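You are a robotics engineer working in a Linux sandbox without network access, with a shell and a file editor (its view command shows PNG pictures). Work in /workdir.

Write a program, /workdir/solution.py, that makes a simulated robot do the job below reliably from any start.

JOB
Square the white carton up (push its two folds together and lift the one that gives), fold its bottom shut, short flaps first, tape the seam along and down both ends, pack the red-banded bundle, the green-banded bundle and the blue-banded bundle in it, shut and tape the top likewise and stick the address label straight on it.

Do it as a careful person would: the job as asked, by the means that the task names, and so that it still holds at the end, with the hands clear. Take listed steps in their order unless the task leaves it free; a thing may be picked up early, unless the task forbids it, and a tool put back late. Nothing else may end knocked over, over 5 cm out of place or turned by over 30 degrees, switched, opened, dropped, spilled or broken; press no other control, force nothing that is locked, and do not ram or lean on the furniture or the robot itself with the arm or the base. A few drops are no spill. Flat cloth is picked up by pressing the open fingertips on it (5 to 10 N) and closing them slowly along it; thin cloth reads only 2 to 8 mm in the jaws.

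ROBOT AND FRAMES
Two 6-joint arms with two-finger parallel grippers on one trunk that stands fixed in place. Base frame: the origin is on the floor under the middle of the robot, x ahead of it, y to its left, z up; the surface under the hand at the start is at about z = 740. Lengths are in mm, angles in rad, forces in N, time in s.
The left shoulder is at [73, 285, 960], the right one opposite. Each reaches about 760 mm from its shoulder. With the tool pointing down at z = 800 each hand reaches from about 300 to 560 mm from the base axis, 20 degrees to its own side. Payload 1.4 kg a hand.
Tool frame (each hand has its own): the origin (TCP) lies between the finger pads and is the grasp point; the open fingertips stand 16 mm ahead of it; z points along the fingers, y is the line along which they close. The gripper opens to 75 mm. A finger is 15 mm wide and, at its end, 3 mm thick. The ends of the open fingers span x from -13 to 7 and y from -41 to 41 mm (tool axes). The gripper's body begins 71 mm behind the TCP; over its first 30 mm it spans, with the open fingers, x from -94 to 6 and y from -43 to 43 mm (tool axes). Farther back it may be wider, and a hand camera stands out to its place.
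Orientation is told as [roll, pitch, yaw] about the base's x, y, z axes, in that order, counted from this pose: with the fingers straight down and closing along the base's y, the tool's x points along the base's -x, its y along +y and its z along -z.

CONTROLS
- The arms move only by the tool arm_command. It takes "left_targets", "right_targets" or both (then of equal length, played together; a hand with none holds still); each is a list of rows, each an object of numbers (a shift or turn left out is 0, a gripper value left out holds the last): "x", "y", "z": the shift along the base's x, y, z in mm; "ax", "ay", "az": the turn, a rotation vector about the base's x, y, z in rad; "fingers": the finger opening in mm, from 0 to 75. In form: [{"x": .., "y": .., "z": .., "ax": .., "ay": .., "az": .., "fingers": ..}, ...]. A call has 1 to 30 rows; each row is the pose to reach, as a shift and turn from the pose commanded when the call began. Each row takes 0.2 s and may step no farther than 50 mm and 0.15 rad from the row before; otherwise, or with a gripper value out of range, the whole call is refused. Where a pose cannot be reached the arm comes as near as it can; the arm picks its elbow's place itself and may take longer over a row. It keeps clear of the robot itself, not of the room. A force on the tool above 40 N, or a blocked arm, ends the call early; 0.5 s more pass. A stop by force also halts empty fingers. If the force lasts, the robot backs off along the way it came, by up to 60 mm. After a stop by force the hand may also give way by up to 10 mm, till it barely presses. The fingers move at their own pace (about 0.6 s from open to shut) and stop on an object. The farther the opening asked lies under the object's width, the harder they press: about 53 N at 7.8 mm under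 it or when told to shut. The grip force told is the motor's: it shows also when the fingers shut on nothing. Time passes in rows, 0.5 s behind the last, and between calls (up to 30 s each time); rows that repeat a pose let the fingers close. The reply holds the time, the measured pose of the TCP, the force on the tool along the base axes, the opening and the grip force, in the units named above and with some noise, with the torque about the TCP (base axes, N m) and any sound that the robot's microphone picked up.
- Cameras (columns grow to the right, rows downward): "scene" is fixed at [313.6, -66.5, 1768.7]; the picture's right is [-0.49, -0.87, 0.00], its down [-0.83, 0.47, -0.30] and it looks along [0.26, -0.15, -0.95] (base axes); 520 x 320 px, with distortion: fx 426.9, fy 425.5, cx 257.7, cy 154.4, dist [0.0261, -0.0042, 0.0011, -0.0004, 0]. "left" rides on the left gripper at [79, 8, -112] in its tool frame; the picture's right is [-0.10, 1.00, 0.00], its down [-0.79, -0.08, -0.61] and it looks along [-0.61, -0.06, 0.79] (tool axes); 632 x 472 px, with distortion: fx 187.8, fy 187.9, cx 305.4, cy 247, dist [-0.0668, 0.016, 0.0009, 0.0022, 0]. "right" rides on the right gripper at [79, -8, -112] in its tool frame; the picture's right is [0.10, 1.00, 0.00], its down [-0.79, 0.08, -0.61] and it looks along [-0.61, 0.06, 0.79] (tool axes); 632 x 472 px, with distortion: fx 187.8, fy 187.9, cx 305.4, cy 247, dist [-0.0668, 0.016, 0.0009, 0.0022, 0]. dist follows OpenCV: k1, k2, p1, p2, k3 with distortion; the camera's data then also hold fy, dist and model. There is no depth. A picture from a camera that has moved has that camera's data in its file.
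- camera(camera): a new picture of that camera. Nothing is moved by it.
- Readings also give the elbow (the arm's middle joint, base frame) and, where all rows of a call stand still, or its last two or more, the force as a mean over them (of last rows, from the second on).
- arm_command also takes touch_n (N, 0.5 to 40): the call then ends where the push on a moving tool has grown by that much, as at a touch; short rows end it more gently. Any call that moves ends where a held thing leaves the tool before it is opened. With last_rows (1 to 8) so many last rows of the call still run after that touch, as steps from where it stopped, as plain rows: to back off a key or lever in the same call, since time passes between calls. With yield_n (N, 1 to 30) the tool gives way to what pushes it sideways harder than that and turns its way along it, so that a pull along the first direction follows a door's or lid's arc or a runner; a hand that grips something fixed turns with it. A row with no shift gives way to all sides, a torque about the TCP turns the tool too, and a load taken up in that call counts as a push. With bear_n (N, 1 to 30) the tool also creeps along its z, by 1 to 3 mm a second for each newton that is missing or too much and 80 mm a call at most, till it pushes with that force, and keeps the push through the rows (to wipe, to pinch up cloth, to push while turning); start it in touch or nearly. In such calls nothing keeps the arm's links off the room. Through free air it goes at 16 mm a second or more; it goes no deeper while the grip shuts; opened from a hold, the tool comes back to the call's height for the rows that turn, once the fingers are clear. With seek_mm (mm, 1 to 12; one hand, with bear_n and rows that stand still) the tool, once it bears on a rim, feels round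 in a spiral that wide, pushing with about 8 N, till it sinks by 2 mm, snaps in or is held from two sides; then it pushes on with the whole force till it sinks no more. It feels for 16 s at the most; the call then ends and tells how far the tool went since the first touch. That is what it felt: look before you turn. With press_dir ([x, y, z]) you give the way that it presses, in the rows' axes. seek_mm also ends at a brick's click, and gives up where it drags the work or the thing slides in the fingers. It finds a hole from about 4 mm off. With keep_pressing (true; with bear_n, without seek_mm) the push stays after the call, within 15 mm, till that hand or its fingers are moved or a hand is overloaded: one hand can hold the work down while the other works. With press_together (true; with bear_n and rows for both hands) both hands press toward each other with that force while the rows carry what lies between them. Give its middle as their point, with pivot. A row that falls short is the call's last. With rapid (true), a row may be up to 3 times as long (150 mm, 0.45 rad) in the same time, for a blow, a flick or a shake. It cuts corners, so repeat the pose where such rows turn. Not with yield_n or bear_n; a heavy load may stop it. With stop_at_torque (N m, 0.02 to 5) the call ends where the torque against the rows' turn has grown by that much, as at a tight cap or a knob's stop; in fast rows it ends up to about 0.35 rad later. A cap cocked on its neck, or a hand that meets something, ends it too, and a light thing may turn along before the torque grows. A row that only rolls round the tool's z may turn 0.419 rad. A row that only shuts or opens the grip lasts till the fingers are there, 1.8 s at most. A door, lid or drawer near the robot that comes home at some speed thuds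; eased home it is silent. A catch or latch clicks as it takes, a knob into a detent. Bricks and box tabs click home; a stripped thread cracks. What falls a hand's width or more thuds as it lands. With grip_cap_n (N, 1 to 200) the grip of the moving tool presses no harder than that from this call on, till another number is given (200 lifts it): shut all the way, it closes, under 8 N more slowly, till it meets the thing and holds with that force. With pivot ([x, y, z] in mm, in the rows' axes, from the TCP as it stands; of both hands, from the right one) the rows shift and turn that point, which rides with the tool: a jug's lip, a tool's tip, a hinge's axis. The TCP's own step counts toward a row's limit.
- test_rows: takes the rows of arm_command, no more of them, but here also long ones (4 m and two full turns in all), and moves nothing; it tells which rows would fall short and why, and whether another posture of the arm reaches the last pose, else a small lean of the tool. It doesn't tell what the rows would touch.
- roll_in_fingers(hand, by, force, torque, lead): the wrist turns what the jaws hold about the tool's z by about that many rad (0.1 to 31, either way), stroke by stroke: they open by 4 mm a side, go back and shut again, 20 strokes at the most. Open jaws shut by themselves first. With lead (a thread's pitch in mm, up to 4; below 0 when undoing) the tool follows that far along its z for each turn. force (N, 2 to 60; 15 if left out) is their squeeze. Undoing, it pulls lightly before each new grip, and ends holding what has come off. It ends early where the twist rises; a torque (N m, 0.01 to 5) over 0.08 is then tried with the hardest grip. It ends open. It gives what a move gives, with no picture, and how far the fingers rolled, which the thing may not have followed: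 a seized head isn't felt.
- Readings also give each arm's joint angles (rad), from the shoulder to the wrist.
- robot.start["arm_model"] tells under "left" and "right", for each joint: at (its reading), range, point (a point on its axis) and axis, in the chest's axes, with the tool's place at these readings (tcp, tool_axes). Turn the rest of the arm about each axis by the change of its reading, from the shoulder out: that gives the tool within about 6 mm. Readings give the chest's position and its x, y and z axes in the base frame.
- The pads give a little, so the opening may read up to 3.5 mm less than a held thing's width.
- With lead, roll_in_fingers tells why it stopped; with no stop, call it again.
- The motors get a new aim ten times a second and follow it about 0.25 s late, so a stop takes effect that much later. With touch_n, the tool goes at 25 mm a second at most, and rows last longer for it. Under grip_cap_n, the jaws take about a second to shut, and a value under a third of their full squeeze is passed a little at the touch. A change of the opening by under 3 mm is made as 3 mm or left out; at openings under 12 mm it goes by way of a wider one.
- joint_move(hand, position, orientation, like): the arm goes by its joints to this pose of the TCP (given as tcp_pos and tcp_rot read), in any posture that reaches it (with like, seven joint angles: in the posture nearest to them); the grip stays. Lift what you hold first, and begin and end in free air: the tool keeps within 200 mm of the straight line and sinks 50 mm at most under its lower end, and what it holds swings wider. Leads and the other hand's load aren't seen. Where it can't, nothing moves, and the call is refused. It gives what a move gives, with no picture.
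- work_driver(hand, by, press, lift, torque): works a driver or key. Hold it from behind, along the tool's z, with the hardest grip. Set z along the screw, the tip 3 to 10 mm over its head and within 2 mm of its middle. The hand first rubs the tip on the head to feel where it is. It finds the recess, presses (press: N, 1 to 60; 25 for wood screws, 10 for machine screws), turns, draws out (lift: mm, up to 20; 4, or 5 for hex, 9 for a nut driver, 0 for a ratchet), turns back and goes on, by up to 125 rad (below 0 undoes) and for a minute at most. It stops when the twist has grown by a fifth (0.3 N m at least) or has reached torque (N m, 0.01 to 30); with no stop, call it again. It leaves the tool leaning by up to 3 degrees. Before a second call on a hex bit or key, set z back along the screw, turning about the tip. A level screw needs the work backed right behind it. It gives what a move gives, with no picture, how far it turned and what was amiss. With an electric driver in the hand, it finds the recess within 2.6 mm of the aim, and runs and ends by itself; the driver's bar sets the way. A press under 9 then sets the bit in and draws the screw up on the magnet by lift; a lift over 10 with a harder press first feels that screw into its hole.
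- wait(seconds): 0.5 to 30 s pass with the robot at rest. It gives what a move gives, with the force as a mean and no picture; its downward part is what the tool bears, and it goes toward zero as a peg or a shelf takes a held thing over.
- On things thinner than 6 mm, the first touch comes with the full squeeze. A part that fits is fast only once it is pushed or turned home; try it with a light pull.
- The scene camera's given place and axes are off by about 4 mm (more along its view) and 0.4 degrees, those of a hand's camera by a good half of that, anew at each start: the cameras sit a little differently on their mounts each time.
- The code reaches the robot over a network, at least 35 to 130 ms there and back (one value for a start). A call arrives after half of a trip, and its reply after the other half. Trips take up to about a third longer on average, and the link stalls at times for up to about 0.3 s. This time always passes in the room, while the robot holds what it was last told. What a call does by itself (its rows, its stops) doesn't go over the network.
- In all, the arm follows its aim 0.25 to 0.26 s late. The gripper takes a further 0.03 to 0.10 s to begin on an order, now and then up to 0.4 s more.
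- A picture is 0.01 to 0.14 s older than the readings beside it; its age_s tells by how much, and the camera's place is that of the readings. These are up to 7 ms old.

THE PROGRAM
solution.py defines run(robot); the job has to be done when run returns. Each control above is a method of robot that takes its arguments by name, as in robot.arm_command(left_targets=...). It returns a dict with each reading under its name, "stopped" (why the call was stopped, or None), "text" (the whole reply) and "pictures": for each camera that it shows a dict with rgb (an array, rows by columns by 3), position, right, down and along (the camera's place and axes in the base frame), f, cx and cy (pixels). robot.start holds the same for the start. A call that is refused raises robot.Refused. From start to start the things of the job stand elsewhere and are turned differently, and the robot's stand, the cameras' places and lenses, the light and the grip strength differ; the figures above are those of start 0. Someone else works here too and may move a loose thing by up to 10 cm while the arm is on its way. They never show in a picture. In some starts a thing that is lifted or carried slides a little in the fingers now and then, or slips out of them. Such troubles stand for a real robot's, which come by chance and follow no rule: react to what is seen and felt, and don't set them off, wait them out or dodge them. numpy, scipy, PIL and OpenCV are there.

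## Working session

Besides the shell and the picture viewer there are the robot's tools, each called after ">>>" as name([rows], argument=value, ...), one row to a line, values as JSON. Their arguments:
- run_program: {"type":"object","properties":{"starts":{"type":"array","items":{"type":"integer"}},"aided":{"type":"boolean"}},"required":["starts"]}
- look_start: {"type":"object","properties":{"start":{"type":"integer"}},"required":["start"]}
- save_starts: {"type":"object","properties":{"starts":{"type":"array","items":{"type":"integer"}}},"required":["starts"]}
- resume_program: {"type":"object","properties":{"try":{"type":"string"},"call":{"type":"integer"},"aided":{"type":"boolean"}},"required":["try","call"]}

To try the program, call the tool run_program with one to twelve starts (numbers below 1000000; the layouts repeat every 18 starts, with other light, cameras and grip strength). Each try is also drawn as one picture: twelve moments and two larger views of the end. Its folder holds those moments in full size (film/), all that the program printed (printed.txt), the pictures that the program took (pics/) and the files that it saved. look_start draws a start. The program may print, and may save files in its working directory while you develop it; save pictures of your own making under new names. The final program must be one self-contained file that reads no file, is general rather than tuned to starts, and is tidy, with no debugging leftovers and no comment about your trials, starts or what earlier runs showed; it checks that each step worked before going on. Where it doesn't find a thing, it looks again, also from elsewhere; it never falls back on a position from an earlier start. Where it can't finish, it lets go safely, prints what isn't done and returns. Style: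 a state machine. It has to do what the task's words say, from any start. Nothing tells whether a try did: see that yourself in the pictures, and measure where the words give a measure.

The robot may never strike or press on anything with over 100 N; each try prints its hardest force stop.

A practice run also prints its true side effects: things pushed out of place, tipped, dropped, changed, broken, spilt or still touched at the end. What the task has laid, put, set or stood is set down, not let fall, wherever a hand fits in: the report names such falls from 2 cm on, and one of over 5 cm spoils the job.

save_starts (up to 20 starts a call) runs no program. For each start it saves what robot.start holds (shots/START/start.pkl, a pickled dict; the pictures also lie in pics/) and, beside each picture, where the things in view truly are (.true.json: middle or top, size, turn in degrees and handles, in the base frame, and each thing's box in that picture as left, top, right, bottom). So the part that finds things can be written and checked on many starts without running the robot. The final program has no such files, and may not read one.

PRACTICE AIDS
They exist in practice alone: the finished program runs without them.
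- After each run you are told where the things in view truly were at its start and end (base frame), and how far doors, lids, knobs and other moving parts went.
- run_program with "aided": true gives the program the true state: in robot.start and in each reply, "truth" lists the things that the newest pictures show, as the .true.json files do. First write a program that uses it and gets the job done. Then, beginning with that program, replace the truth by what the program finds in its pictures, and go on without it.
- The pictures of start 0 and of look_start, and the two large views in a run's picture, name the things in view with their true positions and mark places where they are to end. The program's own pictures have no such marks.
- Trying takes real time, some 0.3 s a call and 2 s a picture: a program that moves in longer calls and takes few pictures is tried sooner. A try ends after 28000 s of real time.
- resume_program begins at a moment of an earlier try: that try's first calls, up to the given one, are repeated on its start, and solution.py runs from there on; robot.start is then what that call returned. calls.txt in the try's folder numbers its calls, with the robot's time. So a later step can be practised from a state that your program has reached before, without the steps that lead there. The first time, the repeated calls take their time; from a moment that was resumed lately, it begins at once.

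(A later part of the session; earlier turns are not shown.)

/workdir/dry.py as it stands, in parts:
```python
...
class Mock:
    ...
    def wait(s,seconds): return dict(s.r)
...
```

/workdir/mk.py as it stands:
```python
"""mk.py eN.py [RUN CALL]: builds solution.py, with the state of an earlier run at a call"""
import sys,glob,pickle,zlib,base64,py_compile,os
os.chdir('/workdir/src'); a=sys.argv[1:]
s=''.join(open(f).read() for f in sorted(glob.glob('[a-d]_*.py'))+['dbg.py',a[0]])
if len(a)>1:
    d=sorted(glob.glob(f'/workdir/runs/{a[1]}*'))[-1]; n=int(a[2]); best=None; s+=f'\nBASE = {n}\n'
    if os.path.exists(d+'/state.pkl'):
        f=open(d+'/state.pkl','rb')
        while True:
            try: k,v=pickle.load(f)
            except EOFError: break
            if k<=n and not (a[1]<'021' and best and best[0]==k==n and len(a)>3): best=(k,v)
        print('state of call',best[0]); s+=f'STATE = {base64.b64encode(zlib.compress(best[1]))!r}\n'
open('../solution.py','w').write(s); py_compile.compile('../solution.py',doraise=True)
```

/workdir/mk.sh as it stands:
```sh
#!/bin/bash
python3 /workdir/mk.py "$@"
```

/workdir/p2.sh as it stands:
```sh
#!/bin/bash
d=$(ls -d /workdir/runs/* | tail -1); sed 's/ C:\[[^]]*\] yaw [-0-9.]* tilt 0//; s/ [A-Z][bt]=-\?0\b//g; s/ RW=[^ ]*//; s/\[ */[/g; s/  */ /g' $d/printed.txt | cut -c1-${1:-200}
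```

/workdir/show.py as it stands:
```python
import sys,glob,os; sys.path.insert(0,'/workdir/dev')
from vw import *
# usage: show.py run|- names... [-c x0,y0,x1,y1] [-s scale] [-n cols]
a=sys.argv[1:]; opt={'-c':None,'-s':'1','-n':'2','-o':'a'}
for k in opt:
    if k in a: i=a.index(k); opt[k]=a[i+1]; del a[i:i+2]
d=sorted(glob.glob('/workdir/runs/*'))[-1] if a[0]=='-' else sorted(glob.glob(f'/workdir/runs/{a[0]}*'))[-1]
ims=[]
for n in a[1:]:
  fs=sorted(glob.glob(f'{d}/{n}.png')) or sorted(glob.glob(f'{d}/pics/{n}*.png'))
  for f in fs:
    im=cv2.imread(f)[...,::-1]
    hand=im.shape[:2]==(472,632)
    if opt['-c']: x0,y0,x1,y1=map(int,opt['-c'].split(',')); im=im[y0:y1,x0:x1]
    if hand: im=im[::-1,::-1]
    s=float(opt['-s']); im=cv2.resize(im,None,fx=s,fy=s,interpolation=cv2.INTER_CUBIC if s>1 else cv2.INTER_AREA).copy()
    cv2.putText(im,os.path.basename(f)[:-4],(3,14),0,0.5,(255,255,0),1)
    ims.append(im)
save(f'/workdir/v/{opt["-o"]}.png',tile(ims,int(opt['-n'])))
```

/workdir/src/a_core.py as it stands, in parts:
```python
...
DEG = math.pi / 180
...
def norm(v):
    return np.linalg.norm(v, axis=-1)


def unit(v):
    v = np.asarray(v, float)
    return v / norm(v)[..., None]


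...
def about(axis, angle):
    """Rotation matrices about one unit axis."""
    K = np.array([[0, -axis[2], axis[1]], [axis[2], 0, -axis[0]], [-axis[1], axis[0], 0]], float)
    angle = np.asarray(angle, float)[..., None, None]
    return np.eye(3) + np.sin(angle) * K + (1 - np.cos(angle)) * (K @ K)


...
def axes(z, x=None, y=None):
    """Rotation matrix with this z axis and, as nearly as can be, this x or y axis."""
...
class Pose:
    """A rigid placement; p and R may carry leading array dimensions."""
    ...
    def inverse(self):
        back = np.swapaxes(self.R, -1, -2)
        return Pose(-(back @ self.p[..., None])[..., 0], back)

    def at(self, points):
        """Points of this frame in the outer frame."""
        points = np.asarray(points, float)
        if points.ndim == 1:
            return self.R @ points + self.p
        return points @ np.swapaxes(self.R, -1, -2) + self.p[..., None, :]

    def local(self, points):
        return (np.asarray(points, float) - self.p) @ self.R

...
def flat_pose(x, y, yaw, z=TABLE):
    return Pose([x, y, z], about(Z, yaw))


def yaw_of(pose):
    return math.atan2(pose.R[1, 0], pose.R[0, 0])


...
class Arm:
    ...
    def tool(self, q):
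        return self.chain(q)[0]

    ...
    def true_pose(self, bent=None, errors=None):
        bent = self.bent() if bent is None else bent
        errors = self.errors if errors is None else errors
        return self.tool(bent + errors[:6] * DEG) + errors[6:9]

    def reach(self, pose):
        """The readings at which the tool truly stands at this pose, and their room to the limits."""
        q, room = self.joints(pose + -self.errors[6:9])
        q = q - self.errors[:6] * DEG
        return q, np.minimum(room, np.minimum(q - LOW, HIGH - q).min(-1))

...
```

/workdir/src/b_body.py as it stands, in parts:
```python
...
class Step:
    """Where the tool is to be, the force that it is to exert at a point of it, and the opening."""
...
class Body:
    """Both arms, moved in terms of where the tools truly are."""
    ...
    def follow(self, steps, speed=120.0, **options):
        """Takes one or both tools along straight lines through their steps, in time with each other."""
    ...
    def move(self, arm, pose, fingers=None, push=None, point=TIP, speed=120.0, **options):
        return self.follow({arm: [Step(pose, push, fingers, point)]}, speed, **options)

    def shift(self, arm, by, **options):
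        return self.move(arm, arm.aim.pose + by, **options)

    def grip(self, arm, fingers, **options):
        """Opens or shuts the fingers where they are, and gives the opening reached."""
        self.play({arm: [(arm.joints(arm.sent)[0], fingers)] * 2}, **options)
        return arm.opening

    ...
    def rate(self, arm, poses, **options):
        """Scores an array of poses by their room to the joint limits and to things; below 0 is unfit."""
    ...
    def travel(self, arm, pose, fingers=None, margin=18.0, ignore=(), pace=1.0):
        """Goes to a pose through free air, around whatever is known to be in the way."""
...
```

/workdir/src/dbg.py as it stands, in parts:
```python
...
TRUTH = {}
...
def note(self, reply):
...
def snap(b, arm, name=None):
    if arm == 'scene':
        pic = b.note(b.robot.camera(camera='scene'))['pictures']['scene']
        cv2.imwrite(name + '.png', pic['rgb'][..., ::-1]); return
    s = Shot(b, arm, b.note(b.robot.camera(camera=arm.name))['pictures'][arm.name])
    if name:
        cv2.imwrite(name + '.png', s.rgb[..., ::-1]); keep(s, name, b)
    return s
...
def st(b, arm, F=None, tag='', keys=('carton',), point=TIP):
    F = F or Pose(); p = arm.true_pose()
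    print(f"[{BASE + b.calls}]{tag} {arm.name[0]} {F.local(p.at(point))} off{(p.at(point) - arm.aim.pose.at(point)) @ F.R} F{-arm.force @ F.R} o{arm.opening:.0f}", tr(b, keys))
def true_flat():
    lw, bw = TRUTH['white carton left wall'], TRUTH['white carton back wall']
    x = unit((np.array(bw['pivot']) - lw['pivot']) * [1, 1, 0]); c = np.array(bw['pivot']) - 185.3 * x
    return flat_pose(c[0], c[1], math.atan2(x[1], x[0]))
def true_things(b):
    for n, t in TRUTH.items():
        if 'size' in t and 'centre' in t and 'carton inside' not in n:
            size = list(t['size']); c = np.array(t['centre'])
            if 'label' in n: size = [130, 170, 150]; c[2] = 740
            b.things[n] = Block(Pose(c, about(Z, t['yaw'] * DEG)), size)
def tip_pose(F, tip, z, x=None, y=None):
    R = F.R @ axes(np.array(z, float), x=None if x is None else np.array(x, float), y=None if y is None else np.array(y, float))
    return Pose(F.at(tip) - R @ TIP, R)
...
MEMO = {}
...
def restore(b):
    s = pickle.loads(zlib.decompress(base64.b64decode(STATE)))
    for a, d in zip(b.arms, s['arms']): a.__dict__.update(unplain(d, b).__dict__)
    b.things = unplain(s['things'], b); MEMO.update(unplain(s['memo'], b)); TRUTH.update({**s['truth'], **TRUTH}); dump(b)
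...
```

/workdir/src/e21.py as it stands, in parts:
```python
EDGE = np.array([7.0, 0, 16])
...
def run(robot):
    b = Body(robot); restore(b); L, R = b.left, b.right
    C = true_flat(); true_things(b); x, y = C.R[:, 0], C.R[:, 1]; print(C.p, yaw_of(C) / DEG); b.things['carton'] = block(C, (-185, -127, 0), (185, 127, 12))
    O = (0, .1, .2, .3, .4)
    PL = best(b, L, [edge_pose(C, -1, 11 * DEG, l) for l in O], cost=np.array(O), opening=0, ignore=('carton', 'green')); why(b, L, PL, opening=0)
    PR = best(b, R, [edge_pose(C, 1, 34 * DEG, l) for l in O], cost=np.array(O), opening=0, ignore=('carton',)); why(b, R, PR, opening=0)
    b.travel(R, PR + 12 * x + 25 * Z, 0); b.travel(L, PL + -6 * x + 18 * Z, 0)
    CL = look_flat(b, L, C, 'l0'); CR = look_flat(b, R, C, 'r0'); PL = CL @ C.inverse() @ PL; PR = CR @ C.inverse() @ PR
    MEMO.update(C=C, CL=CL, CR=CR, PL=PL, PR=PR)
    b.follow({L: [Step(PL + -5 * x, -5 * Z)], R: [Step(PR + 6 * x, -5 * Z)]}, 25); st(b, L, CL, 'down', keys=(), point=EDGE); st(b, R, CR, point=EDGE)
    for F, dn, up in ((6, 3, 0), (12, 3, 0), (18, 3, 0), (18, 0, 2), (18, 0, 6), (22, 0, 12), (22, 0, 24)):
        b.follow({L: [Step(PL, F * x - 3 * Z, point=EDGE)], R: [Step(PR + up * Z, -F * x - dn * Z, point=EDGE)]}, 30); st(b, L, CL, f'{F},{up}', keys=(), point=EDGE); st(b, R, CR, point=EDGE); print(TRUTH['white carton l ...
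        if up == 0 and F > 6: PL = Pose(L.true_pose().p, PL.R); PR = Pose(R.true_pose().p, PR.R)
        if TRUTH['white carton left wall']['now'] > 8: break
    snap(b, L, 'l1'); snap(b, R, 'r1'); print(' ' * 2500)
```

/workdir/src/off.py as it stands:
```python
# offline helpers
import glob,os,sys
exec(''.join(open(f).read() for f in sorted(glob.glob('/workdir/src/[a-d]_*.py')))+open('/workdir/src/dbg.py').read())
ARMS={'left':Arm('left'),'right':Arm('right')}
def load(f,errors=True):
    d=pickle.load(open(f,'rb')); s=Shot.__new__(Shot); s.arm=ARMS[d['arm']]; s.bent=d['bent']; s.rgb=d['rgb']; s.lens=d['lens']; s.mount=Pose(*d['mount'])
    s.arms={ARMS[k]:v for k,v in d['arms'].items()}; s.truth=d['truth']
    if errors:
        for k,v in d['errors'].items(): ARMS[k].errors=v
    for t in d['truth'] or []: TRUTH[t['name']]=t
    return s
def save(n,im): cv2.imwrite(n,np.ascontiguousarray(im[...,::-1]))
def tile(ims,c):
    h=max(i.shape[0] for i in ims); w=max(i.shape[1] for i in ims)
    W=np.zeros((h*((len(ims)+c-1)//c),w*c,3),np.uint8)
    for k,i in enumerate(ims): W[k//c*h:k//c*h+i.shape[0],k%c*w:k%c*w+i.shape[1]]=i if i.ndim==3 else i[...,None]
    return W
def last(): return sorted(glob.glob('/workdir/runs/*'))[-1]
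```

```bash
cd /workdir; ./p2.sh
```

```text
[435.8 -168.3 740. ] -108.51715218045453
best left 0 of 5 rate 1.00
why left {'room': 0.31, 'green-banded bundle': 4, 'base': 25} [0.4 1.2 0.9 1. 1.4 1.8]
best right 0 of 5 rate 0.48
why right {'room': 0.8, 'base': 10} [-0.6 0.8 2. 0.5 1. 1.2]
seen [-1.1 -5.9 -2.1 -0. -0.4 -0.5]
seen [-3.7 -2.7 0.2 -0.1 -0.3 0.2]
[51]down l [-194.6 4.3 21.3] off[-4.6 4.3 18.4] F[0.8 -2. -11.2] o0 
[51] r [202.1 0.6 4.8] off[11.1 0.6 -3.5] F[-3.3 0.9 -7. ] o0 BW=178@[377,-344,749] LW=2@[447,-135,749]
[52]6,0 l [-157.8 -5.2 11.4] off[27.2 -5.2 8.5] F[1.1 1.7 -2.6] o0 
[52] r [177.8 -4.2 7.2] off[-7.2 -4.2 -1.2] F[-2.4 -0.5 -1.4] o0 BW=178@[372,-337,749] LW=2@[447,-130,749]
2.0
[53]12,0 l [-119. -13.6 17.7] off[66. -13.6 14.8] F[-1.7 -7.9 1.2] o0 
[53] r [157. -14.9 17.8] off[-28. -14.9 9.5] F[-1.3 0. 0.4] o0 BW=178@[351,-314,749] LW=2@[442,-114,749]
2.0
[54]18,0 l [-18.2 -34.2 47.1] off[103.1 -21.8 31.3] F[-2.7 -9.3 1.8] o0 
[54] r [117.2 -34.4 37.4] off[-40.6 -20.5 21.1] F[-1.7 -0.3 0.1] o0 BW=178@[348,-308,749] LW=2@[444,-110,749]
2.0
[55]18,2 l [84.7 -56. 87.5] off[106.4 -23.6 43.7] F[1.7 3.6 -0.1] o0 
[55] r [78.1 -45.5 69.8] off[-40.5 -12.4 33.2] F[-1.4 -3.1 1.5] o0 BW=178@[348,-308,749] LW=2@[444,-110,749]
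2.0
[56]18,6 l [85.2 -56. 86.9] off[106.8 -23.6 43.2] F[4.6 7.5 0.8] o0 
[56] r [77.5 -45.2 74.8] off[-41.1 -12.1 34.2] F[-1.9 -2.7 -0.5] o0 BW=178@[348,-308,749] LW=2@[444,-110,749]
2.0
[57]22,12 l [109.2 -63.4 102. ] off[130.9 -31. 58.2] F[-1.3 -5. -0.4] o0 
[57] r [69. -49. 88.7] off[-49.7 -15.9 42.1] F[-1.5 -3.3 2.5] o0 BW=178@[348,-308,749] LW=2@[444,-110,749]
2.0
[58]22,24 l [109.1 -63.3 101.4] off[130.8 -30.9 57.7] F[-0.6 -1.3 0.1] o0 
[58] r [69.9 -49.6 99.6] off[-48.9 -16.5 41. ] F[-0.9 0.5 1.2] o0 BW=178@[348,-308,749] LW=2@[444,-110,749]
2.0
 
```

```bash
cd /workdir; python3 - <<'E'
s=open('src/e21.py').read()
s=s.replace("    C = true_flat(); true_things(b); x, y","""    true_things(b); G = b.things['green-banded bundle'].pose; N = flat_pose(610, 118, yaw_of(G), G.p[2])
    O = [tip_pose(G, (0, 0, -8), (t, l, -1), y=sg * Y) for t in (0, .3, .6, -.3, -.6) for l in (0, .2, -.2) for sg in (1, -1)]
    r = np.minimum(*[b.rate(L, Pose([(M @ p).p + 20 * Z for p in O], [(M @ p).R for p in O]), touching=True, ignore=('green', 'carton')) for M in (Pose(), N @ G.inverse())]); P = O[int(r.argmax())]; print(r.max())
    b.travel(L, P + 45 * Z, 75); b.move(L, P, speed=60); b.grip(L, 49); b.shift(L, 15 * Z); b.move(L, N @ G.inverse() @ P + 15 * Z); b.shift(L, -15 * Z, speed=50); b.grip(L, 75); b.shift(L, 50 * Z); snap(b, L)
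    C = true_flat(); true_things(b); x, y""")
s=s.replace("    for F, dn, up in","    if CL.local(L.true_pose().at(EDGE))[2] > 9: return\n    for F, dn, up in")
s=s.replace("        if TRUTH['white carton left wall']['now'] > 8: break","        if TRUTH['white carton left wall']['now'] > 8 or norm(L.true_pose().p - PL.p) > 25: break")
open('src/e21.py','w').write(s)
E
./mk.sh e21.py 027 46; python3 dry.py 027 6 2>&1 | cut -c1-150 | grep -v '^\[' | head -20
```

```text
state of call 46
1.0
best left 0 of 5 rate 1.00
why left {'room': 0.31, 'green-banded bundle': 4, 'base': 25} [0.4 1.2 0.9 1.  1.4 1.8]
best right 0 of 5 rate 0.48
why right {'room': 0.8, 'base': 10} [-0.6  0.8  2.   0.5  1.   1.2]
no sight
no sight
2.0
                                                                                                                                                      
```

>>> resume_program(try="027_start1", call=46, aided=true)

```text
start 1: the program ran to its end; ended at 103 s after 23 calls; force stops 0; side effects: order carton is still touched; order carton right is still touched; order carton back is still touched; order carton left is still touched; picture: runs/029_start1/film.png
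truly, at the start (base frame, mm): red-banded bundle middle [689.0, 39.0, 757.0], turned 144.0 degrees; white carton inside top [359.0, -190.0, 818.0], turned -107.0 degrees; green-banded bundle middle [497.0, -15.0, 757.0], turned 33.0 degrees; blue-banded bundle middle [592.0, -75.0, 757.0], turned -135.0 degrees; address label middle [763.0, -82.0, 815.0], turned -155.0 degrees; white carton left bottom flap middle [331.0, -145.0, 748.0], turned to 0.0 degrees (shut 90.0, open 0.0); white carton front bottom flap middle [317.0, -177.0, 742.0], turned to 0.0 degrees (shut 90.0, open 0.0); white carton left wall middle [412.0, -169.0, 748.0], turned to 2.0 degrees (shut 90.0, open 0.0); white carton back bottom flap middle [274.0, -321.0, 751.0], turned to 0.0 degrees (shut 90.0, open 0.0); white carton back wall middle [359.0, -346.0, 751.0], turned to 178.0 degrees (shut 90.0, open 0.0); white carton left top flap middle [494.0, -193.0, 748.0], turned to 0.0 degrees (shut 90.0, open 0.0); white carton front top flap middle [487.0, -228.0, 742.0], turned to 0.0 degrees (shut 90.0, open 0.0); white carton back top flap middle [444.0, -372.0, 751.0], turned to 0.0 degrees (shut 90.0, open 0.0); red tape gun middle [199.0, -571.0, 769.0], turned -15.0 degrees; carton leaflet middle [647.0, -493.0, 873.0], turned -129.0 degrees
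truly, at the end (base frame, mm): red-banded bundle middle [703.0, 54.0, 757.0], turned 141.0 degrees; white carton inside top [410.0, -92.0, 818.0], turned -106.0 degrees; green-banded bundle middle [615.0, 103.0, 757.0], turned 42.0 degrees; blue-banded bundle middle [647.0, 2.0, 757.0], turned -129.0 degrees; address label middle [763.0, -82.0, 815.0], turned -155.0 degrees; white carton left wall middle [464.0, -68.0, 763.0], turned to 13.6 degrees (shut 90.0, open 0.0); white carton right wall middle [403.0, -281.0, 760.0], turned to 13.6 degrees (shut 90.0, open 0.0); white carton left bottom flap middle [382.0, -45.0, 763.0], turned to 0.1 degrees (shut 90.0, open 0.0); white carton left top flap middle [545.0, -92.0, 763.0], turned to 0.1 degrees (shut 90.0, open 0.0); white carton back wall middle [413.0, -244.0, 781.0], turned to 166.4 degrees (shut 90.0, open 0.0); white carton right bottom flap middle [321.0, -257.0, 759.0], turned to -0.0 degrees (shut 90.0, open 0.0); white carton right top flap middle [484.0, -304.0, 760.0], turned to 0.2 degrees (shut 90.0, open 0.0); white carton front bottom flap middle [368.0, -80.0, 742.0], turned to 0.0 degrees (shut 90.0, open 0.0); white carton front top flap middle [539.0, -129.0, 742.0], turned to 0.1 degrees (shut 90.0, open 0.0); white carton back bottom flap middle [328.0, -220.0, 781.0], turned to 0.2 degrees (shut 90.0, open 0.0); white carton back top flap middle [498.0, -269.0, 781.0], turned to 0.2 degrees (shut 90.0, open 0.0)
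truly, parts that move: white carton left bottom flap turns from 90 (shut) to 0 (open) degrees: 0 at the start, 0 to 0.1 on the way, 0.1 at the end; white carton front bottom flap turns from 90 (shut) to 0 (open) degrees: 0 at the start, 0 to 0.1 on the way, 0 at the end; white carton left wall turns from 90 (shut) to 0 (open) degrees: 2 at the start, 2 to 13.6 on the way, 13.6 at the end; white carton back bottom flap turns from 90 (shut) to 0 (open) degrees: 0 at the start, 0 to 0.2 on the way, 0.2 at the end; white carton back wall turns from 90 (shut) to 0 (open) degrees: 178 at the start, 166.4 to 178 on the way, 166.4 at the end; white carton left top flap turns from 90 (shut) to 0 (open) degrees: 0 at the start, 0 to 0.1 on the way, 0.1 at the end; white carton front top flap turns from 90 (shut) to 0 (open) degrees: 0 at the start, 0 to 0.1 on the way, 0.1 at the end; white carton back top flap turns from 90 (shut) to 0 (open) degrees: 0 at the start, 0 to 0.2 on the way, 0.2 at the end
```

```bash
cd /workdir; ./p2.sh
```

```text
1.0
[435.8 -168.3 740. ] -108.51715218045453
best left 0 of 5 rate 1.00
why left {'room': 0.31, 'base': 25} [0.4 1.2 0.9 1. 1.4 1.8]
best right 0 of 5 rate 0.48
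why right {'room': 0.8, 'base': 10} [-0.6 0.8 2. 0.5 1. 1.2]
seen [-1.4 -6.2 -2.1 -0. -0.4 -0.5]
seen [-3.6 -2.8 0.1 -0.1 -0.3 0.1]
[60]down l [-196.9 -4.6 1.2] off[-6.9 -4.5 -1.7] F[0.5 6.4 -4. ] o0 
[60] r [202.1 1.1 5. ] off[11.1 1.1 -3.4] F[-2.8 2. -8. ] o0 BW=178@[377,-344,749] LW=2@[447,-135,749]
[61]6,0 l [-176.3 -3.8 3.1] off[8.7 -3.8 0.2] F[4.5 1.1 -3. ] o0 
[61] r [190.1 2.8 5.5] off[5.1 2.8 -2.9] F[-6.1 -1.8 -2.2] o0 BW=178@[376,-351,749] LW=2@[445,-142,749]
2.0
[62]12,0 l [-176.9 -3.1 4.1] off[8.1 -3.1 1.2] F[9.5 -7. -1.4] o0 
[62] r [189.4 3.1 5.4] off[4.4 3.1 -3. ] F[-9.7 0.5 -1.5] o0 BW=178@[377,-351,749] LW=2@[444,-142,749]
2.0
[63]18,0 l [-176.6 -6.4 3.8] off[0.3 -3.8 -0.2] F[18. 4.5 -2. ] o0 
[63] r [189.9 5.8 6. ] off[0.7 2.5 0.3] F[-17.5 -1.9 -0. ] o0 BW=178@[378,-352,749] LW=2@[443,-142,749]
2.0
[64]18,2 l [-176.2 -11.6 4.3] off[0.4 -5.8 0.5] F[15.7 -7.9 -1.9] o0 
[64] r [189.9 8.1 7.7] off[0.2 2.1 -0.5] F[-14.5 -0.1 0.5] o0 BW=178@[381,-353,750] LW=2@[442,-142,750]
2.4
[65]18,6 l [-176.1 -11.9 4. ] off[0.5 -6.1 0.2] F[17.2 -3.2 -1.3] o0 
[65] r [189.6 9. 11.4] off[-0.1 3.1 -0.8] F[-15.6 -1. 0.5] o0 BW=176@[381,-353,754] LW=4@[442,-142,754]
3.8
[66]22,12 l [-175.6 -12.1 4.5] off[1. -6.3 0.7] F[21.2 -2. -1.5] o0 
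[66] r [188.9 12.7 22.2] off[-0.9 6.7 3.9] F[-20.9 -1.1 -1.6] o0 BW=172@[382,-353,764] LW=8@[443,-141,765]
8.0
[67]22,24 l [-175.8 -12.2 4.1] off[0.8 -6.3 0.3] F[21.6 1.3 -3.1] o0 
[67] r [186.1 9.6 36.7] off[-3.7 3.7 6.5] F[-19.4 -0.1 -1.4] o0 BW=166@[383,-350,779] LW=14@[443,-139,779]
13.6
 
```

```bash
cd /workdir; cat > src/e22.py <<'E'
EDGE = np.array([7.0, 0, 16])
def wall(): return TRUTH['white carton left wall']['now']
def run(robot):
    b = Body(robot); restore(b); L, R = b.left, b.right
    CL, CR = MEMO['CL'], MEMO['CR']; x = CL.R[:, 0]; y = CL.R[:, 1]
    PL, PR = L.true_pose(), R.true_pose(); t0 = 13.6 * DEG
    def arc(t, F):
        d = unit(math.cos(t) * 150 * x + 220 * x + 150 * math.sin(t) * Z)
        r = PR + 150 * ((math.cos(t) - math.cos(t0)) * x + (math.sin(t) - math.sin(t0)) * Z)
        a = 0.5 * (t - t0); e = PL.at(EDGE); Rl = about(y, -a) @ PL.R
        l = Pose(e - Rl @ EDGE + 15 * (math.sin(11 * DEG + a) - math.sin(11 * DEG)) * Z, Rl)
        return Step(l, F * d[:2] @ np.eye(3)[:2] - 2 * Z, point=EDGE), Step(r, -F * d, point=EDGE)
    for t, F in ((25, 10), (35, 6), (45, 4), (60, 4), (75, 4), (90, 4)):
        l, r = arc(t * DEG, F); b.follow({L: [l], R: [r]}, 40); st(b, L, CL, f'{t}', keys=(), point=EDGE); st(b, R, CR, point=EDGE)
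    snap(b, L, 'l1'); snap(b, R, 'r1'); snap(b, 'scene', 's1'); MEMO.update(PL=PL, PR=PR)
    b.move(R, R.true_pose(), speed=30)
    for t in (80, 70, 60, 45):
        l, r = arc(t * DEG, 0); b.follow({R: [r]}, 30); st(b, R, CR, f'back {t}', point=EDGE)
    b.note(robot.wait(seconds=5)); snap(b, R, 'r2'); st(b, R, CR, point=EDGE); print(' ' * 2500)
E
./mk.sh e22.py 029 69; python3 dry.py 029 23 2>&1 | cut -c1-150 | grep -v '^\[' | head -20
```

```text
state of call 67
                                                                                                                                                      
```

>>> resume_program(try="029_start1", call=69, aided=true)

```text
start 1: the program ran to its end; ended at 127 s after 16 calls; force stops 0; side effects: order carton left is still touched; picture: runs/030_start1/film.png
truly, at the start (base frame, mm): red-banded bundle middle [689.0, 39.0, 757.0], turned 144.0 degrees; white carton inside top [359.0, -190.0, 818.0], turned -107.0 degrees; green-banded bundle middle [497.0, -15.0, 757.0], turned 33.0 degrees; blue-banded bundle middle [592.0, -75.0, 757.0], turned -135.0 degrees; address label middle [763.0, -82.0, 815.0], turned -155.0 degrees; white carton left bottom flap middle [331.0, -145.0, 748.0], turned to 0.0 degrees (shut 90.0, open 0.0); white carton front bottom flap middle [317.0, -177.0, 742.0], turned to 0.0 degrees (shut 90.0, open 0.0); white carton left wall middle [412.0, -169.0, 748.0], turned to 2.0 degrees (shut 90.0, open 0.0); white carton back bottom flap middle [274.0, -321.0, 751.0], turned to 0.0 degrees (shut 90.0, open 0.0); white carton back wall middle [359.0, -346.0, 751.0], turned to 178.0 degrees (shut 90.0, open 0.0); white carton left top flap middle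 [494.0, -193.0, 748.0], turned to 0.0 degrees (shut 90.0, open 0.0); white carton front top flap middle [487.0, -228.0, 742.0], turned to 0.0 degrees (shut 90.0, open 0.0); white carton back top flap middle [444.0, -372.0, 751.0], turned to 0.0 degrees (shut 90.0, open 0.0); red tape gun middle [199.0, -571.0, 769.0], turned -15.0 degrees; carton leaflet middle [647.0, -493.0, 873.0], turned -129.0 degrees
truly, at the end (base frame, mm): red-banded bundle middle [705.0, 56.0, 757.0], turned 140.0 degrees; white carton inside top [410.0, -95.0, 829.0], turned -104.0 degrees; green-banded bundle middle [615.0, 103.0, 757.0], turned 42.0 degrees; blue-banded bundle middle [648.0, 4.0, 757.0], turned -130.0 degrees; address label middle [763.0, -82.0, 815.0], turned -155.0 degrees; white carton left wall middle [466.0, -54.0, 806.0], turned to 36.0 degrees (shut 90.0, open 0.0); white carton right wall middle [412.0, -268.0, 780.0], turned to 36.0 degrees (shut 90.0, open 0.0); white carton back wall middle [423.0, -224.0, 832.0], turned to 144.0 degrees (shut 90.0, open 0.0); white carton left top flap middle [548.0, -75.0, 805.0], turned to 0.8 degrees (shut 90.0, open 0.0); white carton left bottom flap middle [384.0, -33.0, 806.0], turned to 0.1 degrees (shut 90.0, open 0.0); white carton right bottom flap middle [330.0, -247.0, 779.0], turned to -0.0 degrees (shut 90.0, open 0.0); white carton right top flap middle [494.0, -289.0, 780.0], turned to 0.2 degrees (shut 90.0, open 0.0); white carton back bottom flap middle [337.0, -203.0, 832.0], turned to 0.2 degrees (shut 90.0, open 0.0); white carton back top flap middle [509.0, -246.0, 832.0], turned to 0.2 degrees (shut 90.0, open 0.0); white carton front top flap middle [541.0, -120.0, 753.0], turned to 0.0 degrees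 (shut 90.0, open 0.0); white carton front bottom flap middle [369.0, -76.0, 753.0], turned to 0.0 degrees (shut 90.0, open 0.0)
truly, parts that move: white carton left bottom flap turns from 90 (shut) to 0 (open) degrees: 0 at the start, 0 to 0.1 on the way, 0.1 at the end; white carton front bottom flap turns from 90 (shut) to 0 (open) degrees: 0 at the start, 0 to 0.1 on the way, 0 at the end; white carton left wall turns from 90 (shut) to 0 (open) degrees: 2 at the start, 2 to 94.1 on the way, 36 at the end; white carton back bottom flap turns from 90 (shut) to 0 (open) degrees: 0 at the start, 0 to 0.2 on the way, 0.2 at the end; white carton back wall turns from 90 (shut) to 0 (open) degrees: 178 at the start, 85.9 to 178 on the way, 144 at the end; white carton left top flap turns from 90 (shut) to 0 (open) degrees: 0 at the start, 0 to 0.8 on the way, 0.8 at the end; white carton front top flap turns from 90 (shut) to 0 (open) degrees: 0 at the start, 0 to 0.1 on the way, 0 at the end; white carton back top flap turns from 90 (shut) to 0 (open) degrees: 0 at the start, 0 to 0.2 on the way, 0.2 at the end
```

```bash
cd /workdir; ./p2.sh; python3 show.py - l1 r1 s1 r2 -s 0.8 -n 2
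```

```text
[70]25 l [-176.3 -14.1 3.7] off[-0.5 -1.9 -1.9] F[7.4 4.7 1.2] o0 
[70] r [176.6 12.1 62.7] off[0.1 2.4 -2.1] F[-9.2 0.1 -1.1] o0 BW=156@[388,-342,804] LW=24@[446,-130,805]
[71]35 l [-176.4 -14.6 4.9] off[-0.6 -2.4 -1.9] F[3.6 5.4 -2.3] o0 
[71] r [165.7 13.6 83.6] off[2.2 3.7 -3.8] F[-4.9 -0.6 -0.2] o0 BW=148@[393,-332,825] LW=32@[450,-120,826]
[72]45 l [-177.3 -15.2 6. ] off[-1.5 -3. -2. ] F[1.8 -0.3 -1.3] o0 
[72] r [151.1 14.9 104. ] off[4.3 4.9 -3.4] F[-4.1 -1.7 0.9] o0 BW=139@[400,-319,846] LW=41@[455,-106,845]
[73]60 l [-178.6 -15.4 7.7] off[-2.8 -3.2 -2. ] F[2.4 2.5 -1.3] o0 
[73] r [118.4 13.9 127.5] off[2.5 3.6 -3.8] F[-3.6 2.4 -0.2] o0 BW=122@[406,-287,869] C:[455, -101, 744] yaw -105.0 tilt 1 LW=58@[462,-74,875]
[74]75 l [-178.8 -15.1 9.4] off[-3. -2.9 -1.8] F[2.4 4.7 -3.6] o0 
[74] r [81.9 13. 146. ] off[2.2 2.3 -0.1] F[-2.8 -0.7 -2.3] o0 BW=106@[415,-251,886] C:[455, -101, 746] yaw -105.0 tilt 2 LW=74@[471,-38,894] Lt=1
[75]90 l [-180.6 -12.3 25.9] off[-4.8 -0.1 13.3] F[2.3 3.6 -6. ] o0 
[75] r [39.9 11.8 153.7] off[-1.1 0.6 2.6] F[-2.6 3. -1.7] o0 BW=86@[426,-209,893] C:[456, -98, 754] yaw -105.0 tilt 6 LW=94@[484,1,918] Lt=1
[80]back 80 r [69.1 14.8 149.9] off[2.1 3.9 1. ] F[-1.1 -3.9 -0.2] o0 BW=98@[419,-239,890] LW=82@[475,-27,913] Lt=1
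[81]back 70 r [95.6 15.4 143.8] off[3.3 4.8 1.6] F[-0.4 1.6 -0.4] o0 BW=111@[412,-269,878] LW=69@[466,-57,900] Lt=1
[82]back 60 r [117.9 13.2 132.6] off[2. 2.9 1.3] F[1.1 0.3 -0.2] o0 BW=144@[396,-330,819] LW=36@[450,-118,842] Lt=1
[83]back 45 r [147.8 11.6 109.5] off[1. 1.6 2.1] F[0.6 2.4 -0.2] o0 BW=144@[396,-330,819] LW=36@[450,-118,842] Lt=1
[85] r [147.8 11.8 109.6] off[1. 1.8 2.2] F[0.1 0.9 -0.2] o0 BW=144@[396,-330,819] LW=36@[450,-118,842] Lt=1
 
```

View /workdir/v/a.png

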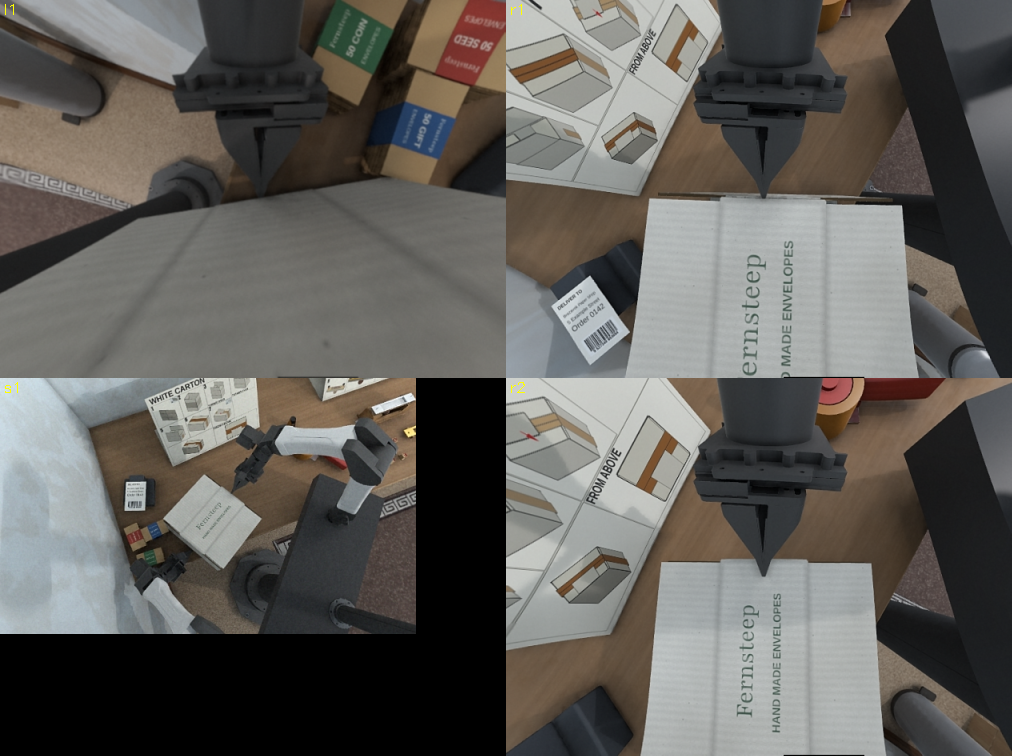

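```bash
cd /workdir; cat > src/e23.py <<'E'
EDGE = np.array([7.0, 0, 16])
def wall(): return TRUTH['white carton left wall']['now']
def run(robot):
    b = Body(robot); restore(b); L, R = b.left, b.right
    CL, CR = MEMO['CL'], MEMO['CR']; x = CL.R[:, 0]; y = CL.R[:, 1]
    PL, PR = L.true_pose(), R.true_pose(); t0 = 13.6 * DEG
    def arc(t, F, out=0):
        u = math.cos(t) * x + math.sin(t) * Z; d = unit(150 * u + 220 * x)
        r = PR + 150 * (u - math.cos(t0) * x - math.sin(t0) * Z) + out * u
        a = 0.5 * (t - t0); e = PL.at(EDGE); Rl = about(y, -a) @ PL.R
        l = Pose(e - Rl @ EDGE + 15 * (math.sin(11 * DEG + a) - math.sin(11 * DEG)) * Z, Rl)
        return Step(l, F * x - 2 * Z, point=EDGE), Step(r, -F * (d if t < 50 * DEG else u), point=EDGE)
    for t, F in ((25, 10), (35, 6), (45, 4), (60, 4), (70, 5)):
        l, r = arc(t * DEG, F); b.follow({L: [l], R: [r]}, 40)
    st(b, R, CR, point=EDGE)
    b.move(L, L.true_pose() + -15 * x + 15 * Z); b.shift(L, -40 * x + 60 * Z); b.travel(L, L.tool([0.1, 0.1, 1.6, 0.9, 1.57, 0]), ignore=('carton',)); st(b, R, CR, point=EDGE)
    for t, F in ((80, 5), (90, 5), (105, 5), (120, 5), (135, 5), (150, 5)):
        b.follow({R: [arc(t * DEG, F)[1]]}, 40); st(b, R, CR, f'{t}', point=EDGE)
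    snap(b, L, 'l1')
    for t in (140, 130, 120, 110, 100, 90, 80, 70):
        b.follow({R: [arc(t * DEG, 0, 2)[1]]}, 30); st(b, R, CR, f'back {t}', point=EDGE)
    b.shift(R, 40 * Z); b.note(robot.wait(seconds=20)); snap(b, L, 'l2'); st(b, R, CR, point=EDGE); print(' ' * 2500)
E
./mk.sh e23.py 029 69; python3 dry.py 029 23 2>&1 | cut -c1-150 | grep -v '^\[' | head -20
```

```text
state of call 67
Traceback (most recent call last):
  File "/workdir/dry.py", line 45, in <module>
    runpy.run_path('/workdir/solution.py')['run'](Mock(st))
    ~~~~~~~~~~~~~~~~~~~~~~~~~~~~~~~~~~~~~~~~~~~~~^^^^^^^^^^
  File "/workdir/solution.py", line 771, in run
    b.move(L, L.true_pose() + -15 * x + 15 * Z); b.shift(L, -40 * x + 60 * Z); b.travel(L, L.tool([0.1, 0.1, 1.6, 0.9, 1.57, 0]), ignore=('carton',));
                                                 ~~~~~~~^^^^^^^^^^^^^^^^^^^^^
  File "/workdir/solution.py", line 362, in shift
    return self.move(arm, arm.aim.pose + by, **options)
           ~~~~~~~~~^^^^^^^^^^^^^^^^^^^^^^^^^^^^^^^^^^^
  File "/workdir/solution.py", line 359, in move
    return self.follow({arm: [Step(pose, push, fingers, point)]}, speed, **options)
           ~~~~~~~~~~~^^^^^^^^^^^^^^^^^^^^^^^^^^^^^^^^^^^^^^^^^^^^^^^^^^^^^^^^^^^^^
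  File "/workdir/solution.py", line 344, in follow
    (start, q0), q1 = before[arm], self.command(arm, step)
                                   ~~~~~~~~~~~~^^^^^^^^^^^
  File "/workdir/solution.py", line 307, in command
    raise Failed(f'the {arm.name} arm cannot reach {np.round(step.pose.p)}')
<run_path>.Failed: the left arm cannot reach [544. 167. 789.]
```

```bash
cd /workdir; sed -i 's/b.move(L, L.true_pose() + -15 \* x + 15 \* Z); b.shift(L, -40 \* x + 60 \* Z); /b.move(L, L.true_pose() + -12 * x + 8 * Z); b.shift(L, -30 * x + 30 * Z - 30 * y); b.things["carton"] = block(CL, (-185, -127, 0), (100, 127, 150)); /; s/1.57, 0\]), ignore=(.carton.,))/1.57, 0]))/' src/e23.py; ./mk.sh e23.py 029 69; python3 dry.py 029 23 2>&1 | cut -c1-150 | grep -v '^\[' | tail -3
```

```text
state of call 67
  File "/workdir/solution.py", line 307, in command
    raise Failed(f'the {arm.name} arm cannot reach {np.round(step.pose.p)}')
<run_path>.Failed: the right arm cannot reach [ 462. -120.  856.]
```

```bash
cd /workdir; python3 - <<'E'
s=open('src/e23.py').read()
s=s.replace("        a = 0.5 * (t - t0); e","        Rr = about(y, 0.45 * max(0, t - 80 * DEG)) @ r.R; r = Pose(r.at(EDGE) - Rr @ EDGE + 10 * max(0, t - 90 * DEG) * Z, Rr)\n        a = 0.5 * (t - t0); e")
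open('src/e23.py','w').write(s)
E
./mk.sh e23.py 029 69; python3 dry.py 029 23 2>&1 | cut -c1-150 | grep -v '^\[' | tail -3
```

```text
state of call 67
  File "/workdir/solution.py", line 307, in command
    raise Failed(f'the {arm.name} arm cannot reach {np.round(step.pose.p)}')
<run_path>.Failed: the right arm cannot reach [ 462. -122.  857.]
```

```bash
cd /workdir; cat > /tmp/t.py <<'E'
exec(open('/workdir/src/off.py').read())
R=ARMS['right']; EDGE=np.array([7.,0,16]); C=flat_pose(432,-172,-106*DEG)
for t in (90,105,120,135,150):
    p=C.at([35+150*math.cos(t*DEG),0,3+150*math.sin(t*DEG)]); out=[]
    for tilt in (20,34,50,65,80):
      for l in (0,.3):
        Rr=C.R@axes(np.array([-math.sin(tilt*DEG),l,-math.cos(tilt*DEG)]),x=-X+0.01*Z); q,room=R.reach(Pose(p-Rr@EDGE,Rr)); out.append(round(float(room),2))
    print(t,p,out,q)
E
python3 /tmp/t.py
```

```text
90 [ 422.4 -205.6  893. ] [0.23, 0.2, 0.32, 0.29, 0.4, 0.38, 0.4, 0.44, 0.14, 0.31] [-0.3  0.6  2.5 -1.   0.3  1.6]
105 [ 433.1 -168.3  887.9] [0.11, 0.08, 0.18, 0.16, 0.22, 0.23, 0.18, 0.26, -0.14, 0.31] [-0.1  0.7  2.5 -1.2  0.5  1.7]
120 [ 443.  -133.5  872.9] [0.01, -0.01, 0.06, 0.06, 0.07, 0.11, -0.04, 0.13, -0.46, 0.23] [-0.   0.8  2.4 -1.3  0.6  1.8]
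135 [ 451.6 -103.7  849.1] [-0.06, -0.09, -0.03, -0.02, -0.05, 0.02, -0.19, 0.05, -0.61, 0.13] [ 0.1  0.9  2.4 -1.4  0.6  1.9]
150 [458.2 -80.8 818. ] [-0.12, -0.14, -0.09, -0.08, -0.13, -0.04, -0.29, -0.0, -0.68, 0.05] [ 0.1  1.   2.3 -1.5  0.7  1.9]
```

```bash
cd /workdir; python3 - <<'E'
s=open('src/e23.py').read()
s=s.replace("Rr = about(y, 0.45 * max(0, t - 80 * DEG)) @ r.R; r = Pose(r.at(EDGE) - Rr @ EDGE + 10 * max(0, t - 90 * DEG) * Z, Rr)",
"Rr = about(Z, 0.4 * max(0, t - 90 * DEG)) @ r.R; r = Pose(r.at(EDGE) - Rr @ EDGE + 4 * max(0, t - 90 * DEG) * Z, Rr)")
open('src/e23.py','w').write(s)
E
./mk.sh e23.py 029 69; python3 dry.py 029 23 2>&1 | cut -c1-150 | grep -v '^\[' | tail -3
```

```text
state of call 67
                                                                                                                                                      
```

>>> resume_program(try="029_start1", call=69, aided=true)

```text
start 1: the program ran to its end; ended at 163 s after 26 calls; force stops 0; side effects: none; picture: runs/031_start1/film.png
truly, at the start (base frame, mm): red-banded bundle middle [689.0, 39.0, 757.0], turned 144.0 degrees; white carton inside top [359.0, -190.0, 818.0], turned -107.0 degrees; green-banded bundle middle [497.0, -15.0, 757.0], turned 33.0 degrees; blue-banded bundle middle [592.0, -75.0, 757.0], turned -135.0 degrees; address label middle [763.0, -82.0, 815.0], turned -155.0 degrees; white carton left bottom flap middle [331.0, -145.0, 748.0], turned to 0.0 degrees (shut 90.0, open 0.0); white carton front bottom flap middle [317.0, -177.0, 742.0], turned to 0.0 degrees (shut 90.0, open 0.0); white carton left wall middle [412.0, -169.0, 748.0], turned to 2.0 degrees (shut 90.0, open 0.0); white carton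 back bottom flap middle [274.0, -321.0, 751.0], turned to 0.0 degrees (shut 90.0, open 0.0); white carton back wall middle [359.0, -346.0, 751.0], turned to 178.0 degrees (shut 90.0, open 0.0); white carton left top flap middle [494.0, -193.0, 748.0], turned to 0.0 degrees (shut 90.0, open 0.0); white carton front top flap middle [487.0, -228.0, 742.0], turned to 0.0 degrees (shut 90.0, open 0.0); white carton back top flap middle [444.0, -372.0, 751.0], turned to 0.0 degrees (shut 90.0, open 0.0); red tape gun middle [199.0, -571.0, 769.0], turned -15.0 degrees; carton leaflet middle [647.0, -493.0, 873.0], turned -129.0 degrees
truly, at the end (base frame, mm): white carton middle [453.0, -52.0, 742.0], turned -93.0 degrees; red-banded bundle middle [710.0, 60.0, 757.0], turned 136.0 degrees; white carton inside top [409.0, -50.0, 818.0], turned -93.0 degrees; green-banded bundle middle [616.0, 104.0, 757.0], turned 42.0 degrees; blue-banded bundle middle [651.0, 11.0, 757.0], turned -134.0 degrees; address label middle [763.0, -82.0, 815.0], turned -155.0 degrees; white carton back wall middle [447.0, -195.0, 790.0], turned to 162.8 degrees (shut 90.0, open 0.0); white carton back bottom flap middle [358.0, -191.0, 790.0], turned to 0.3 degrees (shut 90.0, open 0.0); white carton back top flap middle [536.0, -199.0, 790.0], turned to 0.2 degrees (shut 90.0, open 0.0); white carton front bottom flap middle [365.0, -48.0, 743.0], turned to 1.1 degrees (shut 90.0, open 0.0); white carton left wall middle [455.0, -13.0, 768.0], turned to 17.2 degrees (shut 90.0, open 0.0); white carton left bottom flap middle [370.0, -9.0, 768.0], turned to -0.3 degrees (shut 90.0, open 0.0); white carton front top flap middle [542.0, -56.0, 742.0], turned to 0.6 degrees (shut 90.0, open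 0.0); carton leaflet middle [647.0, -493.0, 873.0], turned -129.0 degrees; white carton left top flap middle [540.0, -17.0, 767.0], turned to 0.4 degrees (shut 90.0, open 0.0); red tape gun middle [199.0, -571.0, 769.0], turned -15.0 degrees
truly, parts that move: white carton left bottom flap turns from 90 (shut) to 0 (open) degrees: 0 at the start, -0.3 to 0.1 on the way, -0.3 at the end; white carton front bottom flap turns from 90 (shut) to 0 (open) degrees: 0 at the start, 0 to 1.1 on the way, 1.1 at the end; white carton left wall turns from 90 (shut) to 0 (open) degrees: 2 at the start, 2 to 63.2 on the way, 17.2 at the end; white carton back bottom flap turns from 90 (shut) to 0 (open) degrees: 0 at the start, 0 to 0.3 on the way, 0.3 at the end; white carton back wall turns from 90 (shut) to 0 (open) degrees: 178 at the start, 116.8 to 178 on the way, 162.8 at the end; white carton left top flap turns from 90 (shut) to 0 (open) degrees: 0 at the start, 0 to 1 on the way, 0.4 at the end; white carton front top flap turns from 90 (shut) to 0 (open) degrees: 0 at the start, 0 to 0.7 on the way, 0.6 at the end; white carton back top flap turns from 90 (shut) to 0 (open) degrees: 0 at the start, 0 to 0.2 on the way, 0.2 at the end
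```

```bash
cd /workdir; ./p2.sh
```

```text
[74] r [107.2 20.3 133.7] off[15. 9.7 -8.5] F[-6.4 -3.8 -4.3] o0 BW=117@[410,-276,875] LW=63@[464,-63,882] Lt=1
[77] r [100.4 14.4 132.2] off[8.2 3.8 -10. ] F[-1.3 -1.8 -1.8] o0 BW=163@[442,-305,788] Fb=1 Ft=1 LW=17@[452,-85,788]
[78]80 r [77.2 5.6 127.3] off[10.2 -5.3 -21.7] F[-0.2 -1.6 0.1] o0 BW=163@[442,-305,788] Fb=1 Ft=1 LW=17@[452,-85,788]
[79]90 r [55.3 4.5 126.3] off[14.3 -6.7 -24.9] F[-1.3 0.3 0.8] o0 BW=163@[442,-305,788] Fb=1 Ft=1 LW=17@[452,-85,788]
[80]105 r [21. 7.2 122.5] off[18.8 -4.4 -24.6] F[-1.7 3. 0.1] o0 BW=163@[442,-305,788] Fb=1 Ft=1 LW=17@[452,-85,788]
[81]120 r [-10.2 10.8 106.1] off[23.9 -1.3 -26.9] F[-0.2 1.4 0. ] o0 BW=163@[442,-305,788] Fb=1 Ft=1 LW=17@[452,-85,788]
[82]135 r [-38.5 11.4 85.4] off[26.8 -1. -24.9] F[-1.2 1.2 0. ] o0 BW=163@[442,-305,788] Fb=1 Ft=1 LW=17@[452,-85,788]
[83]150 r [-60.7 12.6 57.7] off[28.6 -0.2 -22.5] F[-0.6 1.6 0.1] o0 BW=163@[442,-305,788] Fb=1 Ft=1 LW=17@[452,-85,788]
[85]back 140 r [-73. 15.6 98.4] off[2.7 3. -3.8] F[0. 0.6 0. ] o0 BW=163@[442,-305,788] Fb=1 Ft=1 LW=17@[452,-85,788]
[86]back 130 r [-55.8 16.1 118.7] off[1.1 3.7 -1.5] F[-0.3 -2.1 0.8] o0 BW=163@[442,-305,788] Fb=1 Ft=1 LW=17@[452,-85,788]
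[87]back 120 r [-32.9 14.2 133.9] off[2.2 2.1 -0.9] F[1.3 -2.6 -0. ] o0 BW=163@[442,-305,788] Fb=1 Ft=1 LW=17@[452,-85,788]
[88]back 110 r [-10.1 15.5 144.7] off[0.9 3.7 -0.6] F[1.4 -5.7 1.2] o0 BW=163@[442,-305,788] Fb=1 Ft=1 LW=17@[452,-85,788]
[89]back 100 r [16.9 14. 150.7] off[2.3 2.5 -0.8] F[0.5 -0.7 0.5] o0 BW=163@[442,-305,788] Fb=1 Ft=1 LW=17@[452,-85,788]
[90]back 90 r [42.2 13.9 152.4] off[1.2 2.7 -0.8] F[-0.5 0.2 0.2] o0 BW=163@[442,-305,788] Fb=1 Ft=1 LW=17@[452,-85,788]
[91]back 80 r [68.8 14.5 151. ] off[1.5 3.7 0.1] F[-0.4 -0.3 -0.4] o0 BW=163@[442,-305,788] Fb=1 Ft=1 LW=17@[452,-85,788]
[92]back 70 r [93.4 13.9 145. ] off[0.5 3.3 0.9] F[-0.3 -1.9 0.4] o0 BW=163@[442,-305,788] Fb=1 Ft=1 LW=17@[452,-85,788]
[95] r [94.9 13.3 181.3] off[1.7 2.7 -2.8] F[-0.3 -1.5 -0.1] o0 BW=163@[442,-305,788] Fb=1 Ft=1 LW=17@[452,-85,788]
 
```

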